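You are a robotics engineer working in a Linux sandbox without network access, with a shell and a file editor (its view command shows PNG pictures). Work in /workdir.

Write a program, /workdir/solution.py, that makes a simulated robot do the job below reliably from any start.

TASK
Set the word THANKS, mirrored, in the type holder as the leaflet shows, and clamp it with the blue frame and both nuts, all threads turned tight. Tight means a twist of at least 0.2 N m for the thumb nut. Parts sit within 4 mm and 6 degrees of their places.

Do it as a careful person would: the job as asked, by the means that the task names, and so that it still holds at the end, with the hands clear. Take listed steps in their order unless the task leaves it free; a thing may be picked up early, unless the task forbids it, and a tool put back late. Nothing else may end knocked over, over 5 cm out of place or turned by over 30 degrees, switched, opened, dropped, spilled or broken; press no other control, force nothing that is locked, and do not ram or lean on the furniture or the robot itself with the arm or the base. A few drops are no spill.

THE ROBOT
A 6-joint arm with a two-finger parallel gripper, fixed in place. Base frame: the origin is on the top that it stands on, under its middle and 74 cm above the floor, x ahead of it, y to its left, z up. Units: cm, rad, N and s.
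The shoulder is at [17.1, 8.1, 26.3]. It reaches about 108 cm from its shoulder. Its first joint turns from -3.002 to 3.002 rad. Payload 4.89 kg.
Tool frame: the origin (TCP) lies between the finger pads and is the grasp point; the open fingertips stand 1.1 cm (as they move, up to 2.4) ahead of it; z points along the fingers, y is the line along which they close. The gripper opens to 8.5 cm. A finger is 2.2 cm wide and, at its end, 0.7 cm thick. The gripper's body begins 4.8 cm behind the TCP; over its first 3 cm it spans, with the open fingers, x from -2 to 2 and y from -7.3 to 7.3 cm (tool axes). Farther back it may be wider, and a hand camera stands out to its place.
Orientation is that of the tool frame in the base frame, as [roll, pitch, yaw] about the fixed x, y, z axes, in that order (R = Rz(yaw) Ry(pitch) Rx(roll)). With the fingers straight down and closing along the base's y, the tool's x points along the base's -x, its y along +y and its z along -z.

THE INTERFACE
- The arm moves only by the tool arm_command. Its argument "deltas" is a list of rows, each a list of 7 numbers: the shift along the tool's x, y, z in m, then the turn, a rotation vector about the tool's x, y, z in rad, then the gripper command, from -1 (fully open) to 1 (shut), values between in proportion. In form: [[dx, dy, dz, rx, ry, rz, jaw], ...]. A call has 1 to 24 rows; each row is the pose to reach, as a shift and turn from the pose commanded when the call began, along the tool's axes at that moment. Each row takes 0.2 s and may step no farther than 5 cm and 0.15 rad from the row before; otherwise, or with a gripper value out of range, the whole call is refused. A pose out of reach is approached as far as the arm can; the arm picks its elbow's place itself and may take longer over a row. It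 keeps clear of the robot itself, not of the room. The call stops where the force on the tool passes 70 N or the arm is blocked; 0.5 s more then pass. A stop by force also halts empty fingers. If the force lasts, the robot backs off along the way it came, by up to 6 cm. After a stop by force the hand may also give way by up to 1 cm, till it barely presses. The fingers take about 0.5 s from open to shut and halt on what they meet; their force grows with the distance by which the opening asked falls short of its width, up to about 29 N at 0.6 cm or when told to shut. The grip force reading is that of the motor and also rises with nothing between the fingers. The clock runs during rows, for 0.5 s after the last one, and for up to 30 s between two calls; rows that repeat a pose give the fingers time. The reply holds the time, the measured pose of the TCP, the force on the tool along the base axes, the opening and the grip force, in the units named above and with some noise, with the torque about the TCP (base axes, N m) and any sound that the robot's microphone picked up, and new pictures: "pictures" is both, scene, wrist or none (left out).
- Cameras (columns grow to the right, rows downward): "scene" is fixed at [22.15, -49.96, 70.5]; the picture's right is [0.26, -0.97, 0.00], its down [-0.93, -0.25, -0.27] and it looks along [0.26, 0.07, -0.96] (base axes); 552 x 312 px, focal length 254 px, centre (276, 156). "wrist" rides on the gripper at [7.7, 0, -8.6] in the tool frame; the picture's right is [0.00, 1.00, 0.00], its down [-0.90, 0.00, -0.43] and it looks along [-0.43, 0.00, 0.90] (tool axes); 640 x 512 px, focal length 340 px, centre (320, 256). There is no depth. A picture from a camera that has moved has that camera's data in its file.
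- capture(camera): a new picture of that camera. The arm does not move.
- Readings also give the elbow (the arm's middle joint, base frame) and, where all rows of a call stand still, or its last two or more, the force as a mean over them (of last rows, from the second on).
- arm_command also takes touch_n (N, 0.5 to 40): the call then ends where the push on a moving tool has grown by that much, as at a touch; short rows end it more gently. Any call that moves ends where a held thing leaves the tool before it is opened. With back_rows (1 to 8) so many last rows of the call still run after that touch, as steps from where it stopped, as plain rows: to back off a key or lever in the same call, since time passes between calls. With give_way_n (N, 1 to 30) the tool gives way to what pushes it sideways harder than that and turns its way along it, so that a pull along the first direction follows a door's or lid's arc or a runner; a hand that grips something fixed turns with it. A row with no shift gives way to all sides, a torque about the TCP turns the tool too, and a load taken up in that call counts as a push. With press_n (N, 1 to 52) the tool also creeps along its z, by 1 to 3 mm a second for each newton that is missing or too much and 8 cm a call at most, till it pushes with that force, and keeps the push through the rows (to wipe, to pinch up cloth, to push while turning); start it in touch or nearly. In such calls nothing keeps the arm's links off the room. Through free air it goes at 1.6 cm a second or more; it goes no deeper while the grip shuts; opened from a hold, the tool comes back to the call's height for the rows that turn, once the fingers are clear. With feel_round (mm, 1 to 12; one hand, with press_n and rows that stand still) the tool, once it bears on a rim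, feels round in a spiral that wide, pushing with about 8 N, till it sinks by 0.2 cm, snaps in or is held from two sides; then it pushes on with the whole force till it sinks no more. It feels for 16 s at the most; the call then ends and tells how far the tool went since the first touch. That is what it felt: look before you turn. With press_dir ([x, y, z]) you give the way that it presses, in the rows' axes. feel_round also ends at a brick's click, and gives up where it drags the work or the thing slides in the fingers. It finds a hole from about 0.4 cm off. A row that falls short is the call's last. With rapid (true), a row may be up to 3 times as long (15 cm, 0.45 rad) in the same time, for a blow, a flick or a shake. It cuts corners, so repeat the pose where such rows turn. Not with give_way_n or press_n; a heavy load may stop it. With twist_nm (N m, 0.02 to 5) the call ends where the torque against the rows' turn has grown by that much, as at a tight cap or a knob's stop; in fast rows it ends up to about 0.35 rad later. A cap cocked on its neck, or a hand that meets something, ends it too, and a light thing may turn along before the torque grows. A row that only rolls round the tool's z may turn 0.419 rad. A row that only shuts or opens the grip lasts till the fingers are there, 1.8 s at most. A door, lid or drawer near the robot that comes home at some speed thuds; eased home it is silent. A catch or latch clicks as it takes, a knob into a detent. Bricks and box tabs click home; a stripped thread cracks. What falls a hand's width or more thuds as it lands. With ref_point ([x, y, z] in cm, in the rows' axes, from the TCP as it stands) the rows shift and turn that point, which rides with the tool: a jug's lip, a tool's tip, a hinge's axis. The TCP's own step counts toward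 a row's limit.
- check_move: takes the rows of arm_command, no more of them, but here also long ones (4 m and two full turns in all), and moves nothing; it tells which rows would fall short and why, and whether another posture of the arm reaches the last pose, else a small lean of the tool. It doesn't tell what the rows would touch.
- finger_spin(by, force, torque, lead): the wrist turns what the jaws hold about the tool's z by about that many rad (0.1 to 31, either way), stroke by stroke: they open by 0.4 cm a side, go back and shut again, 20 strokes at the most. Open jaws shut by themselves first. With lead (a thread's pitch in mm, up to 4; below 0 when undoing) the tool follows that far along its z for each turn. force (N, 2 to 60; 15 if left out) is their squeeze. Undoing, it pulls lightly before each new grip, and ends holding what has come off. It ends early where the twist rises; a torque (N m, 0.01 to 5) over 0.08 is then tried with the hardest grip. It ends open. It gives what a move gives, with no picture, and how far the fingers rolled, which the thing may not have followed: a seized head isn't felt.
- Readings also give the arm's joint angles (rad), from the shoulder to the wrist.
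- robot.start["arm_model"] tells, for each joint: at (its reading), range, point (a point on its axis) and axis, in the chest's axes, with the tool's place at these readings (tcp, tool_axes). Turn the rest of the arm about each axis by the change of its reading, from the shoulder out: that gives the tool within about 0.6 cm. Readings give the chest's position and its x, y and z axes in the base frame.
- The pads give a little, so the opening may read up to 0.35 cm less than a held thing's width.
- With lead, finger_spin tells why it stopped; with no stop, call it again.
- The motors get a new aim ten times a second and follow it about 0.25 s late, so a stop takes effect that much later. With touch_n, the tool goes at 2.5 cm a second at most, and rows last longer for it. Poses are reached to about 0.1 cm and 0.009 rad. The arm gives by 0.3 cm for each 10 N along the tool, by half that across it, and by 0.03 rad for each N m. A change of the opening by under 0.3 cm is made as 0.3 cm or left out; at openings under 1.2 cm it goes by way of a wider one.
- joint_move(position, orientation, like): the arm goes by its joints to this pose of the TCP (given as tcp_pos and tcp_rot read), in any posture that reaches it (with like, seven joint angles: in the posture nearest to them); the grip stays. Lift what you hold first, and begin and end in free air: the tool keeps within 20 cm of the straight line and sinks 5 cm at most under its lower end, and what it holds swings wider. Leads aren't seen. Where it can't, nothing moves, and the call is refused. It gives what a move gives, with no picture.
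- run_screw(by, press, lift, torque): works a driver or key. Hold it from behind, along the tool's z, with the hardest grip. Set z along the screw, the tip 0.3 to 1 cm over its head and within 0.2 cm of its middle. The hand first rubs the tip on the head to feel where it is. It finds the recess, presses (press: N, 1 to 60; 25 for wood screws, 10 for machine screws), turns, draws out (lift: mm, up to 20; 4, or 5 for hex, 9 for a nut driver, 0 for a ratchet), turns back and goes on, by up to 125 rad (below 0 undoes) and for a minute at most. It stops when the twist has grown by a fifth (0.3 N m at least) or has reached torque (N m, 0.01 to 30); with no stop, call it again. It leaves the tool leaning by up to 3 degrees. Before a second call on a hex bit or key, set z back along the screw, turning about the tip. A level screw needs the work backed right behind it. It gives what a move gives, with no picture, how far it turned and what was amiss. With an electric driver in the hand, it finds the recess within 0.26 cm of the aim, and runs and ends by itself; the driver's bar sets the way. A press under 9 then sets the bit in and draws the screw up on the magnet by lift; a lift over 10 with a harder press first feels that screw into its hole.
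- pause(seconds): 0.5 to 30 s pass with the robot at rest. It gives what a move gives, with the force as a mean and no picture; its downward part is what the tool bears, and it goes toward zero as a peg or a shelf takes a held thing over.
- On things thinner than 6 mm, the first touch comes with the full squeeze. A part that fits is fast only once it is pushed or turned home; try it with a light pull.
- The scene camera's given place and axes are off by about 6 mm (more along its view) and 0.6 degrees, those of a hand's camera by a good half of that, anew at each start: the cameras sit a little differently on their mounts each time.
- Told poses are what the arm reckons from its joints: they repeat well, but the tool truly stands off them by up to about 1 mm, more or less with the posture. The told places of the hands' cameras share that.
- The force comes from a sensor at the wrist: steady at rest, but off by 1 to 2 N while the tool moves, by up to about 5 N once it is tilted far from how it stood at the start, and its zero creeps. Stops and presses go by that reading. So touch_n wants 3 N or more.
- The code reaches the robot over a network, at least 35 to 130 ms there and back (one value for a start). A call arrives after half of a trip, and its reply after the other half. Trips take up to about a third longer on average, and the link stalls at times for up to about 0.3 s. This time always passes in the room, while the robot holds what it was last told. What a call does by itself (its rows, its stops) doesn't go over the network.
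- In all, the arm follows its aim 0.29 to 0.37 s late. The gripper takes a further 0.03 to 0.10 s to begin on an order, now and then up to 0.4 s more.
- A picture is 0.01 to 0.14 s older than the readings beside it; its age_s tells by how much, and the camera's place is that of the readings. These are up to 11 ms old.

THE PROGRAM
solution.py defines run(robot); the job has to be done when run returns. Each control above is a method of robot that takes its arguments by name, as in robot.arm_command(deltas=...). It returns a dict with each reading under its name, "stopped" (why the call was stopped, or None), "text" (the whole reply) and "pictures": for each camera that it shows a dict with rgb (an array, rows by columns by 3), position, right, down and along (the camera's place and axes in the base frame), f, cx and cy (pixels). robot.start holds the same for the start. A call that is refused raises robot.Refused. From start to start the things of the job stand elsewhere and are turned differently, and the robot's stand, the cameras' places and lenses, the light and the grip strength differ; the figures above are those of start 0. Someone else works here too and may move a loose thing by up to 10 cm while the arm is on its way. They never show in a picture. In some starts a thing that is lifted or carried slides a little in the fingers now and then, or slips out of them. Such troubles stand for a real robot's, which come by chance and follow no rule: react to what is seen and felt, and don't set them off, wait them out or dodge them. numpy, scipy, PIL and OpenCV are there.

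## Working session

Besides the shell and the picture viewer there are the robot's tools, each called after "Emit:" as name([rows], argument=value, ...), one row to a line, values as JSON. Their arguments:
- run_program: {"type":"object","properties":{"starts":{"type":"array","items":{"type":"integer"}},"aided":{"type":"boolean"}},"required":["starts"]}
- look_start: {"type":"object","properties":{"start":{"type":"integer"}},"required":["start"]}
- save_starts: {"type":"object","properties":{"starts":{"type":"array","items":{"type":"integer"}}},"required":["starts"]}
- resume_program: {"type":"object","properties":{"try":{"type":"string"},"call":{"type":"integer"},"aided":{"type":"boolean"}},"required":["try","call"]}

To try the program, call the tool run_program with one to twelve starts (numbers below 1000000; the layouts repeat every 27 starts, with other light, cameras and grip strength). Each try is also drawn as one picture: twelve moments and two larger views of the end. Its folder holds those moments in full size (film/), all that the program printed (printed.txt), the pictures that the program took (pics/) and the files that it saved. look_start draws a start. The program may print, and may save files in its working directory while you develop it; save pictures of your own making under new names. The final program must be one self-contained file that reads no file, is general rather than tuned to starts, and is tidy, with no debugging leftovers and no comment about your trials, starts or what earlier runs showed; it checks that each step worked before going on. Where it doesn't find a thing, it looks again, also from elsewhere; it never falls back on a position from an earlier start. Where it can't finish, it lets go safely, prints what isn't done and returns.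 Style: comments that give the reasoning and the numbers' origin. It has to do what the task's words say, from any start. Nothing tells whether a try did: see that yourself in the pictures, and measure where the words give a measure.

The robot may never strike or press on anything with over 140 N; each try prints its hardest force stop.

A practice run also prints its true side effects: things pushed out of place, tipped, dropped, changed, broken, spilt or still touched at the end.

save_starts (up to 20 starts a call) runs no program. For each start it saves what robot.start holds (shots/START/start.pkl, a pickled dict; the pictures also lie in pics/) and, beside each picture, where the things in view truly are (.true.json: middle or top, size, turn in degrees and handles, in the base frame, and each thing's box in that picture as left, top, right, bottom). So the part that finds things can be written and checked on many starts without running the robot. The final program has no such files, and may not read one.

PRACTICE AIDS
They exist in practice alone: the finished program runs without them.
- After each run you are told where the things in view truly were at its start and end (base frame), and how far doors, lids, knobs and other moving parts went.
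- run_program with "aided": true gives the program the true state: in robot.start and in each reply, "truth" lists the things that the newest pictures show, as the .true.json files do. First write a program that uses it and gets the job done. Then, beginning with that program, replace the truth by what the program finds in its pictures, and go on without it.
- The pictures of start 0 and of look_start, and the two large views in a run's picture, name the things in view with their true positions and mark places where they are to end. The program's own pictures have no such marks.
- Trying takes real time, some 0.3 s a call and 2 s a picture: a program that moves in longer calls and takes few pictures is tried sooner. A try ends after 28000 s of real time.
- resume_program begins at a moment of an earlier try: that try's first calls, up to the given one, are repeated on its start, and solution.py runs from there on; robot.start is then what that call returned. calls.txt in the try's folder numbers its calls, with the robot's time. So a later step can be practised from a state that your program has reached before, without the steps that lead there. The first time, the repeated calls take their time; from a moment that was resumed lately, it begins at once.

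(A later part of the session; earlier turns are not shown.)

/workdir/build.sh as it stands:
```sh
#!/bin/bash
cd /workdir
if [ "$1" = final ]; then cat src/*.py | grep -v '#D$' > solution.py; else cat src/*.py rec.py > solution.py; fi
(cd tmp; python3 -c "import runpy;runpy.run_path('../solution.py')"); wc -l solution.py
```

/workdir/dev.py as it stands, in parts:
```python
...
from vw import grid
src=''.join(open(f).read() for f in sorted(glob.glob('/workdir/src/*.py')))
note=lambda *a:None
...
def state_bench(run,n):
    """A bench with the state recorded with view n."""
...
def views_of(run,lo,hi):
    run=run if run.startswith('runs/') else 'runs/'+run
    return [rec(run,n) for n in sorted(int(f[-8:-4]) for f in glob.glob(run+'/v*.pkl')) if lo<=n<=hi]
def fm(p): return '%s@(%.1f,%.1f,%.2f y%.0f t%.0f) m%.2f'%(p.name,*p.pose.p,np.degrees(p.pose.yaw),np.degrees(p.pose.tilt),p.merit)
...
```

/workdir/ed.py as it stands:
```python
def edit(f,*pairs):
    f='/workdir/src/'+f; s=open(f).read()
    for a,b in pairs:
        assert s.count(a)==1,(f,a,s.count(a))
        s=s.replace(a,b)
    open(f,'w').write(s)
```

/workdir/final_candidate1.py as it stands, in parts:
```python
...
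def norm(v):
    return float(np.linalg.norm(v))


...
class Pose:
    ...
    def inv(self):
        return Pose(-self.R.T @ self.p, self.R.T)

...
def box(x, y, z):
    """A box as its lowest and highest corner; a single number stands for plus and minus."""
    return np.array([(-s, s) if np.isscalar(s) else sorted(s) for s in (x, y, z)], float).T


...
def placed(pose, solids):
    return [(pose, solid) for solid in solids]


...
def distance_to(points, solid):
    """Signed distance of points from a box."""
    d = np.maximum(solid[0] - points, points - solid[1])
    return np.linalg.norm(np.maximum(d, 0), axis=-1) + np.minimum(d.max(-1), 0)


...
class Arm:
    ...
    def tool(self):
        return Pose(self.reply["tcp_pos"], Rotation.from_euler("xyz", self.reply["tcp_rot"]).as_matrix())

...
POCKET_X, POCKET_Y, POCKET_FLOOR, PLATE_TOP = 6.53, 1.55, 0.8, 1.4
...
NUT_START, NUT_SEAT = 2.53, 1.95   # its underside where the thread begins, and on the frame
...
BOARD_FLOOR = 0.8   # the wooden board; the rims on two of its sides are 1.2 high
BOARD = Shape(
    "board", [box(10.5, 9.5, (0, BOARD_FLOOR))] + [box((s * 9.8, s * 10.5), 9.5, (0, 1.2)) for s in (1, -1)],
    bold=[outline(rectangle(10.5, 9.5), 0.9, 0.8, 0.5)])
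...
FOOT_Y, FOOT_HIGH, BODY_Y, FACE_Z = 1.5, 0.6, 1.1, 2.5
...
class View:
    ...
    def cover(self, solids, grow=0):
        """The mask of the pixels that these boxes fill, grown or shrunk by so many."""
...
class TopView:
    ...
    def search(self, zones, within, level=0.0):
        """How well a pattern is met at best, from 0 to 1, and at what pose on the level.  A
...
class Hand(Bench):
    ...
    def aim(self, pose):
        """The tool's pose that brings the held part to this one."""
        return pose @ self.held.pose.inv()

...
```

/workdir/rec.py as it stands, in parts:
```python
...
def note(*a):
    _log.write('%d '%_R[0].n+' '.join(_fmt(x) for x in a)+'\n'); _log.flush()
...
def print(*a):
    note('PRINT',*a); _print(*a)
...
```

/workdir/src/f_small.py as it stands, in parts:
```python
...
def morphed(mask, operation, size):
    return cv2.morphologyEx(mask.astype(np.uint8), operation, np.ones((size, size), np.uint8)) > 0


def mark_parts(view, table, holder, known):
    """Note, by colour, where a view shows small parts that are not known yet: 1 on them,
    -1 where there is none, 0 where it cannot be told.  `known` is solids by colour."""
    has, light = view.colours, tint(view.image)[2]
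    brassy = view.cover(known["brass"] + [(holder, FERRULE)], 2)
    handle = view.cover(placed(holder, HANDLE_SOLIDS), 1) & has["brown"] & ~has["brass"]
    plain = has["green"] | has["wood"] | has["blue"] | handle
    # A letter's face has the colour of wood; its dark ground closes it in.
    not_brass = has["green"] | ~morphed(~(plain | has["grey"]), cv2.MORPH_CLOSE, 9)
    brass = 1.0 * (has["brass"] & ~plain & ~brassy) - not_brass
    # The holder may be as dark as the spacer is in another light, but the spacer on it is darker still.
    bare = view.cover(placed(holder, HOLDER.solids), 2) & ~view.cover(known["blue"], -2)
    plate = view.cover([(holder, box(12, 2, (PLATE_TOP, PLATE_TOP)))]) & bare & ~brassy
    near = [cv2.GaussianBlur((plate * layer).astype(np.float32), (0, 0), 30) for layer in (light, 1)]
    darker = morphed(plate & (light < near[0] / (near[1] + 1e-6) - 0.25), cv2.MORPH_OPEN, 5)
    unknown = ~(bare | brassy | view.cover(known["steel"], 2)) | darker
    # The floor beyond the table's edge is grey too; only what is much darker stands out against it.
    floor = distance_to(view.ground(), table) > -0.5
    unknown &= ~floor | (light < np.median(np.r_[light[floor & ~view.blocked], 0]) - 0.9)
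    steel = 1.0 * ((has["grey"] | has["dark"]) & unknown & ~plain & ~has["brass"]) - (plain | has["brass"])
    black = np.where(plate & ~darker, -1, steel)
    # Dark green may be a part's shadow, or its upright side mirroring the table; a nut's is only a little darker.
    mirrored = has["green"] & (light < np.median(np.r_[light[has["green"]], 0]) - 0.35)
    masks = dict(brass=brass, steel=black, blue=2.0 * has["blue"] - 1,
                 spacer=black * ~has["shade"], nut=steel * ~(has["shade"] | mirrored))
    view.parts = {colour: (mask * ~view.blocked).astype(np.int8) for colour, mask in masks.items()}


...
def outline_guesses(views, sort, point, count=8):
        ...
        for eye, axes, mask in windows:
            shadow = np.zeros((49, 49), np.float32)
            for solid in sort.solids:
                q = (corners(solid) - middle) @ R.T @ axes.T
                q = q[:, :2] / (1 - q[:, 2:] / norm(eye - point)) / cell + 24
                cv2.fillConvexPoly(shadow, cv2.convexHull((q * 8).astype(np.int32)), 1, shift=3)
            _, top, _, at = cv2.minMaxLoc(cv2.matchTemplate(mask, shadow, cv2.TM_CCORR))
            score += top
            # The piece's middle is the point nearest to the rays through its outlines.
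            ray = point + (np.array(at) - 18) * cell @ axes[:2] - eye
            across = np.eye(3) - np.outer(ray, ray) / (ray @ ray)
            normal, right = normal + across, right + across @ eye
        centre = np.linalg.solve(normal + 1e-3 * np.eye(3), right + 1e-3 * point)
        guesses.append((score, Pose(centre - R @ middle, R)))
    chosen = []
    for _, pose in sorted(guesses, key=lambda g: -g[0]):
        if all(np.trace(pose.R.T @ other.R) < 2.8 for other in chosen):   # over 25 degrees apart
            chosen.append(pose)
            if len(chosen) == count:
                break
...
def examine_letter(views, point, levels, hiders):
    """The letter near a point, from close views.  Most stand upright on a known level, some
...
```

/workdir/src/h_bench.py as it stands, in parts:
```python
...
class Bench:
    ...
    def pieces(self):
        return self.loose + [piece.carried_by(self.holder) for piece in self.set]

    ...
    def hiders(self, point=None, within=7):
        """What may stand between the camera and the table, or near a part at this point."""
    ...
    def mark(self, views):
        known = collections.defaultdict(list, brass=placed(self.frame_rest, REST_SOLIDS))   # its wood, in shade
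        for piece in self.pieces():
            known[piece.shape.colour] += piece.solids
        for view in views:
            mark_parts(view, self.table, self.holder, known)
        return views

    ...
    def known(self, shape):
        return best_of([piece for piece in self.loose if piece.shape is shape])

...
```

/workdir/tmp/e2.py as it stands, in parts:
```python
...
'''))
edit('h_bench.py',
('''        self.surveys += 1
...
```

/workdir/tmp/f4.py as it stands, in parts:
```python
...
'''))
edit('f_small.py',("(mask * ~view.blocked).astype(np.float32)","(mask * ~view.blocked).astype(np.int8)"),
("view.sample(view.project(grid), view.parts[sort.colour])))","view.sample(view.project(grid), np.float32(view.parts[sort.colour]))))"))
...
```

```bash
cd /workdir && cp -r src src_bak9 && cat > tmp/k6.py <<'E'
"""replay examine of brass spots: k6.py GLOB which(all|hard) k n"""
import sys; sys.path.insert(0,'/workdir')
import os,re; os.chdir('/workdir')
from dev import *
cv2.setNumThreads(1)
pat,which,k,nn=sys.argv[1],sys.argv[2],int(sys.argv[3]),int(sys.argv[4])
ev=[]
for run in sorted(glob.glob('runs/'+pat)):
    prev=0
    for l in open(run+'/notes.txt'):
        w=l.split()
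        if not w or not w[0].isdigit(): continue
        n=int(w[0])
        if w[1]=='examined' and w[2]=='brass':
            m=float(w[-1][1:]); tilt=int(re.search(r' t(\d+)\)',l).group(1))
            if (which=='hard')==(('letter@' in l) or tilt>0 or m<0.7): ev.append((run,prev,n,' '.join(w[3:])))
        if n>prev: prev=n
for run,lo,n,txt in ev[k::nn]:
    V=views_of(run,lo+1,n); aim=lambda v:v.tool@[4.3-0.45*8.5,0,8.5]
    V=[v for v in V if norm(aim(v)-aim(V[-1]))<3][-4:]
    b=state_bench(run,int(V[-1].name[-8:-4])); b.mark(V); p=aim(V[-1])
    levels=[0.0,BOARD_FLOOR]
    if distance_to(b.holder.inv()@p,box(12.5,3,9))<0: levels+=[PLATE_TOP,NUT_SEAT,POCKET_FLOOR+FACE_Z]
    q=examine_letter(V,p,levels,b.hiders(aim(V[0]),8.5))
    print(run[5:8],run[-3:],n,len(V),txt,'->',fm(q),'w%.1f'%(2*q.shape.half),flush=True)
E
cat > tmp/e3.py <<'E'
import sys; sys.path.insert(0,'/workdir')
from ed import edit
edit('f_small.py',
('''    plain = has["green"] | has["wood"] | has["blue"] | handle
    # A letter's face has the colour of wood; its dark ground closes it in.
    not_brass = has["green"] | ~morphed(~(plain | has["grey"]), cv2.MORPH_CLOSE, 9)
''','''    plain = has["green"] | has["wood"] | has["blue"] | handle
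    # Glaring brass has the colour of wood.  So has a letter's face, but its dark ground closes it in.
    glare = has["wood"] & ~view.cover(known["wood"], 3)
    not_brass = has["green"] | ~morphed(~(plain | has["grey"]) | glare, cv2.MORPH_CLOSE, 9)
'''))
edit('h_bench.py',
('''        for piece in self.pieces():
            known[piece.shape.colour] += piece.solids
''','''        known["wood"] = known["brass"] + (placed(self.board, BOARD.solids) if self.board else [])
        for piece in self.pieces():
            known[piece.shape.colour] += piece.solids
'''))
E
python3 tmp/e3.py; export OMP_NUM_THREADS=1 OPENBLAS_NUM_THREADS=1; (timeout 560 python3 tmp/k6.py '035*' hard 0 2 > tmp/o0.txt 2>&1 &  timeout 560 python3 tmp/k6.py '035*' hard 1 2 > tmp/o1.txt 2>&1; wait); sort tmp/o0.txt tmp/o1.txt
```

```text
035 171 143 4 0.7 letter@(36.9,-58.2,2.43 y48 t179) m0.83 -> letter@(36.9,-58.2,2.43 y48 t179) m0.83 w1.8
035 171 151 2 0.08 letter@(33.0,-59.0,5.10 y136 t104) m-0.32 -> letter@(33.1,-57.9,3.87 y-47 t25) m-0.24 w2.2
035 171 32 2 0.74 S@(28.4,-91.1,0.45 y162 t20) m0.72 -> S@(28.4,-91.1,0.45 y162 t20) m0.72 w1.6
035 172 126 4 0.77 letter@(31.9,-55.1,2.18 y-88 t83) m0.78 -> letter@(31.9,-55.1,2.18 y-88 t83) m0.79 w1.9
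035 172 258 4 0.72 letter@(36.8,-43.8,1.08 y163 t91) m0.79 -> letter@(36.8,-43.8,1.07 y166 t91) m0.83 w2.2
035 172 432 4 0.3 letter@(55.0,-53.1,1.55 y162 t73) m0.35 -> letter@(55.5,-51.4,0.84 y0 t29) m0.34 w1.9
035 173 127 4 0.08 letter@(25.8,-60.2,2.22 y-84 t79) m0.48 -> letter@(25.7,-59.9,2.19 y-84 t79) m0.50 w2.2
035 173 231 4 0.68 letter@(26.8,-58.0,1.80 y122 t94) m0.48 -> K@(25.5,-59.0,1.46 y121 t27) m0.72 w1.9
035 173 255 4 0.67 letter@(26.5,-58.2,1.90 y123 t90) m0.52 -> letter@(26.3,-58.3,2.44 y119 t92) m0.61 w1.6
035 173 267 4 0.13 letter@(25.0,12.6,0.82 y96 t94) m0.22 -> letter@(26.3,11.1,1.33 y-178 t72) m0.47 w2.0
035 173 286 2 0.85 K@(25.5,-59.0,1.41 y121 t27) m0.80 -> K@(25.5,-59.0,1.41 y121 t27) m0.80 w1.9
035 173 34 4 0.83 letter@(32.2,-90.5,0.60 y-3 t25) m0.74 -> letter@(32.2,-90.5,0.60 y-3 t25) m0.75 w1.6
035 173 354 4 0.99 letter@(32.5,-60.5,2.46 y94 t178) m0.81 -> letter@(32.5,-60.5,2.46 y95 t178) m0.81 w2.1
035 173 358 2 0.08 letter@(26.1,-59.4,2.00 y6 t109) m0.46 -> letter@(26.4,-61.1,1.77 y103 t29) m0.43 w1.9
035 173 483 4 1.02 letter@(32.4,-54.6,1.00 y-76 t91) m0.76 -> letter@(32.4,-54.6,1.00 y-76 t91) m0.81 w1.9
035 173 487 2 0.08 letter@(29.3,-50.5,1.29 y3 t25) m0.06 -> letter@(30.0,-51.5,2.41 y-172 t109) m-0.03 w2.2
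035 173 90 4 0.83 letter@(25.7,-60.2,2.16 y-84 t80) m0.77 -> letter@(25.7,-60.2,2.18 y-84 t80) m0.77 w1.5
035 175 109 2 0.08 letter@(37.1,-33.9,2.56 y74 t31) m0.43 -> letter@(37.0,-33.9,2.57 y74 t29) m0.43 w1.8
035 175 303 4 0.73 letter@(40.1,-34.9,1.53 y110 t104) m0.78 -> letter@(40.1,-34.9,1.54 y111 t105) m0.78 w2.1
035 175 34 4 0.85 letter@(27.2,-54.7,1.23 y-67 t97) m0.66 -> letter@(27.2,-54.6,1.03 y-110 t92) m0.81 w1.9
035 175 406 4 0.71 letter@(50.0,-60.5,1.21 y-50 t118) m0.31 -> letter@(50.2,-60.7,1.03 y-39 t92) m0.79 w1.9
035 175 430 4 0.74 letter@(50.2,-60.7,1.02 y-34 t92) m0.72 -> letter@(50.2,-60.7,1.02 y-34 t92) m0.80 w1.8
035 175 486 4 0.69 letter@(39.8,-30.6,1.40 y-84 t0) m0.58 -> letter@(38.9,-31.1,2.49 y-133 t92) m0.81 w1.9
035 175 509 4 1.0 letter@(38.4,-31.2,2.31 y41 t86) m0.44 -> letter@(38.9,-31.1,2.42 y83 t89) m0.80 w1.9
035 175 532 4 0.55 letter@(40.2,-31.0,1.97 y-118 t124) m0.16 -> letter@(38.9,-31.1,2.49 y-137 t92) m0.83 w1.9
035 175 89 4 0.9 letter@(36.8,-33.9,1.57 y-6 t104) m0.76 -> letter@(36.8,-33.9,1.57 y-6 t104) m0.76 w1.5
035 176 28 2 0.95 K@(40.8,-90.7,0.52 y158 t20) m0.72 -> K@(40.8,-90.7,0.52 y158 t20) m0.72 w1.9
035 177 103 2 0.08 letter@(36.1,-58.0,0.98 y-122 t18) m0.06 -> letter@(37.0,-58.5,3.24 y-106 t106) m0.07 w2.2
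035 177 113 4 0.27 letter@(23.8,-53.5,1.96 y-88 t103) m0.09 -> letter@(23.9,-53.5,2.05 y-88 t103) m0.18 w2.0
035 177 122 4 0.27 letter@(48.0,-76.5,2.17 y-27 t128) m0.20 -> letter@(47.8,-76.1,1.43 y-15 t103) m0.18 w1.9
035 177 150 4 0.7 letter@(38.5,-57.9,2.45 y88 t180) m0.76 -> letter@(38.5,-57.9,2.45 y88 t180) m0.81 w1.6
035 177 463 4 0.98 letter@(29.5,-48.1,1.47 y-15 t95) m0.79 -> letter@(29.5,-48.1,1.46 y-15 t95) m0.82 w2.1
035 177 82 4 0.54 letter@(39.0,-57.7,0.87 y-90 t31) m0.66 -> letter@(39.2,-57.8,1.07 y-91 t41) m0.67 w1.5
035 177 99 4 0.36 letter@(46.2,-72.4,1.79 y169 t99) m0.16 -> letter@(47.1,-69.5,1.87 y15 t121) m0.19 w1.6
035 178 120 4 0.78 letter@(23.4,-53.7,2.27 y77 t97) m0.74 -> letter@(23.4,-53.7,2.27 y77 t97) m0.75 w1.8
035 180 121 4 0.48 letter@(27.7,-57.1,1.14 y99 t16) m0.68 -> letter@(27.7,-57.2,1.10 y100 t15) m0.71 w1.4
035 180 129 2 0.13 letter@(16.9,-53.7,-0.17 y-117 t18) m-0.02 -> letter@(16.8,-53.8,0.11 y-44 t19) m-0.01 w1.8
035 180 138 4 0.34 letter@(52.5,-53.1,1.03 y-141 t105) m-0.11 -> letter@(52.5,-53.3,1.29 y-154 t107) m0.09 w1.4
035 180 312 4 0.78 letter@(22.0,-65.9,1.12 y-131 t90) m0.72 -> letter@(22.0,-65.9,1.11 y-148 t90) m0.78 w2.2
035 180 384 4 0.73 letter@(37.6,-45.6,1.08 y167 t91) m0.78 -> letter@(37.6,-45.6,1.08 y166 t91) m0.79 w2.1
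035 180 388 2 0.08 letter@(31.7,-48.0,5.38 y103 t32) m-1.09 -> letter@(31.6,-48.0,5.52 y86 t28) m-1.18 w2.1
035 180 44 2 0.53 N@(22.5,-69.8,0.52 y-174 t21) m0.82 -> N@(22.5,-69.8,0.52 y-174 t21) m0.82 w2.2
035 181 136 4 0.92 letter@(31.2,-44.7,2.51 y119 t178) m0.79 -> letter@(31.2,-44.7,2.51 y119 t178) m0.79 w1.9
035 182 205 4 0.94 letter@(29.3,-72.1,1.54 y24 t103) m0.81 -> letter@(29.3,-72.1,1.54 y24 t103) m0.81 w1.9
035 182 309 2 0.54 N@(37.5,-68.9,0.54 y-116 t17) m0.80 -> N@(37.5,-68.9,0.54 y64 t17) m0.80 w2.2
035 182 380 4 0.78 letter@(38.6,-68.1,1.06 y-175 t93) m0.78 -> letter@(38.6,-68.1,1.06 y-177 t93) m0.85 w1.9
035 182 388 4 0.08 letter@(32.9,-66.4,0.80 y15 t0) m0.48 -> letter@(33.0,-66.2,1.59 y14 t172) m0.53 w1.9
035 182 396 4 0.08 letter@(38.7,-68.1,0.92 y-144 t91) m0.46 -> letter@(38.7,-68.1,0.91 y-144 t91) m0.50 w1.6
035 182 79 4 0.67 letter@(32.6,-67.6,2.07 y-160 t96) m0.77 -> letter@(32.6,-67.6,2.07 y-161 t96) m0.81 w1.5
```

```bash
cd /workdir && cp -r src src_bak10 && cat > tmp/e4.py <<'E'
import sys; sys.path.insert(0,'/workdir')
from ed import edit
edit('f_small.py',
('''            # The piece's middle is the point nearest to the rays through its outlines.
''','''            # The piece's middle is the point nearest to the rays through its outlines; poor matches count less.
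'''),
('''            across = np.eye(3) - np.outer(ray, ray) / (ray @ ray)
''','''            across = (np.eye(3) - np.outer(ray, ray) / (ray @ ray)) * np.clip(top / shadow.sum(), 0.02, 1)
'''))
E
python3 tmp/e4.py
# proxy for a letter on the board: every wood-tinted pixel counts as wood
sed 's/^ev=\[\]/ev=[]\n_mp=mark_parts\nimport dev\ndef _m(view,table,holder,known):\n    known=dict(known); known["wood"]=[(Pose(),box((-60,120),(-150,60),(-0.1,0)))]; known=collections.defaultdict(list,known)\n    return _mp(view,table,holder,known)\ndev.mark_parts=_m/' tmp/k6.py > tmp/k7.py
export OMP_NUM_THREADS=1 OPENBLAS_NUM_THREADS=1; (timeout 560 python3 tmp/k6.py '035*' hard 0 1 > tmp/o2.txt 2>&1 &  timeout 560 python3 tmp/k7.py '035*' hard 0 1 > tmp/o3.txt 2>&1; wait); python3 - <<'E'
L=lambda *fs:{tuple(l.split()[:3]):l.split() for f in fs for l in open('/workdir/tmp/'+f) if '->' in l}
a,b,c=L('o0.txt','o1.txt'),L('o2.txt'),L('o3.txt')
for k in sorted(a):
    if k in b and k in c:
        o=a[k][a[k].index('->')-1]
        print(k[1:],a[k][4],'orig',o,'glare',a[k][-2],'glare+w',b[k][-2],'w only',c[k][-2])
E
```

```text
('171', '143') 0.7 orig m0.83 glare m0.83 glare+w m0.83 w only m0.83
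('171', '151') 0.08 orig m-0.32 glare m-0.24 glare+w m-0.16 w only m-0.16
('171', '32') 0.74 orig m0.72 glare m0.72 glare+w m0.72 w only m0.72
('172', '126') 0.77 orig m0.78 glare m0.79 glare+w m0.79 w only m0.78
('172', '258') 0.72 orig m0.79 glare m0.83 glare+w m0.83 w only m0.79
('172', '432') 0.3 orig m0.35 glare m0.34 glare+w m0.33 w only m0.31
('173', '127') 0.08 orig m0.48 glare m0.50 glare+w m0.50 w only m0.50
('173', '231') 0.68 orig m0.48 glare m0.72 glare+w m0.72 w only m0.47
('173', '255') 0.67 orig m0.52 glare m0.61 glare+w m0.61 w only m0.56
('173', '267') 0.13 orig m0.22 glare m0.47 glare+w m0.47 w only m0.51
('173', '286') 0.85 orig m0.80 glare m0.80 glare+w m0.80 w only m0.80
('173', '34') 0.83 orig m0.74 glare m0.75 glare+w m0.75 w only m0.74
('173', '354') 0.99 orig m0.81 glare m0.81 glare+w m0.81 w only m0.81
('173', '358') 0.08 orig m0.46 glare m0.43 glare+w m0.40 w only m0.48
('173', '483') 1.02 orig m0.76 glare m0.81 glare+w m0.81 w only m0.76
('173', '487') 0.08 orig m0.06 glare m-0.03 glare+w m-0.20 w only m-0.20
('173', '90') 0.83 orig m0.77 glare m0.77 glare+w m0.77 w only m0.77
('175', '109') 0.08 orig m0.43 glare m0.43 glare+w m0.43 w only m0.43
('175', '303') 0.73 orig m0.78 glare m0.78 glare+w m0.78 w only m0.78
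('175', '34') 0.85 orig m0.66 glare m0.81 glare+w m0.82 w only m0.66
('175', '406') 0.71 orig m0.31 glare m0.79 glare+w m0.79 w only m0.30
('175', '430') 0.74 orig m0.72 glare m0.80 glare+w m0.80 w only m0.72
('175', '486') 0.69 orig m0.58 glare m0.81 glare+w m0.81 w only m0.56
('175', '509') 1.0 orig m0.44 glare m0.80 glare+w m0.80 w only m0.72
('175', '532') 0.55 orig m0.16 glare m0.83 glare+w m0.83 w only m0.22
('175', '89') 0.9 orig m0.76 glare m0.76 glare+w m0.76 w only m0.76
('176', '28') 0.95 orig m0.72 glare m0.72 glare+w m0.72 w only m0.72
('177', '103') 0.08 orig m0.06 glare m0.07 glare+w m0.08 w only m0.11
('177', '113') 0.27 orig m0.09 glare m0.18 glare+w m0.21 w only m0.11
('177', '122') 0.27 orig m0.20 glare m0.18 glare+w m0.20 w only m0.24
('177', '150') 0.7 orig m0.76 glare m0.81 glare+w m0.81 w only m0.76
('177', '463') 0.98 orig m0.79 glare m0.82 glare+w m0.82 w only m0.79
('177', '82') 0.54 orig m0.66 glare m0.67 glare+w m0.67 w only m0.67
('177', '99') 0.36 orig m0.16 glare m0.19 glare+w m0.24 w only m0.20
('178', '120') 0.78 orig m0.74 glare m0.75 glare+w m0.75 w only m0.74
('180', '121') 0.48 orig m0.68 glare m0.71 glare+w m0.72 w only m0.66
('180', '129') 0.13 orig m-0.02 glare m-0.01 glare+w m0.02 w only m0.02
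('180', '138') 0.34 orig m-0.11 glare m0.09 glare+w m0.25 w only m0.01
('180', '312') 0.78 orig m0.72 glare m0.78 glare+w m0.78 w only m0.72
('180', '384') 0.73 orig m0.78 glare m0.79 glare+w m0.79 w only m0.79
('180', '388') 0.08 orig m-1.09 glare m-1.18 glare+w m-0.96 w only m-0.97
('180', '44') 0.53 orig m0.82 glare m0.82 glare+w m0.82 w only m0.81
('181', '136') 0.92 orig m0.79 glare m0.79 glare+w m0.79 w only m0.79
('182', '205') 0.94 orig m0.81 glare m0.81 glare+w m0.81 w only m0.81
('182', '309') 0.54 orig m0.80 glare m0.80 glare+w m0.81 w only m0.81
('182', '380') 0.78 orig m0.78 glare m0.85 glare+w m0.85 w only m0.78
('182', '388') 0.08 orig m0.48 glare m0.53 glare+w m0.54 w only m0.73
('182', '396') 0.08 orig m0.46 glare m0.50 glare+w m0.51 w only m0.48
('182', '79') 0.67 orig m0.77 glare m0.81 glare+w m0.81 w only m0.77
```

```bash
cd /workdir && cp src_bak10/*.py src/ && ./build.sh final && cp solution.py final_candidate2.py && awk 'length>120{print FNR": long"}' solution.py; grep -c "note(\|_dropping\|pickle" solution.py; diff final_candidate1.py solution.py
```

```text
2017 solution.py
0
924,925c924,926
<     # A letter's face has the colour of wood; its dark ground closes it in.
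<     not_brass = has["green"] | ~morphed(~(plain | has["grey"]), cv2.MORPH_CLOSE, 9)
---
>     # Glaring brass has the colour of wood.  So has a letter's face, but its dark ground closes it in.
>     glare = has["wood"] & ~view.cover(known["wood"], 3)
>     not_brass = has["green"] | ~morphed(~(plain | has["grey"]) | glare, cv2.MORPH_CLOSE, 9)
1484a1486
>         known["wood"] = known["brass"] + (placed(self.board, BOARD.solids) if self.board else [])
```

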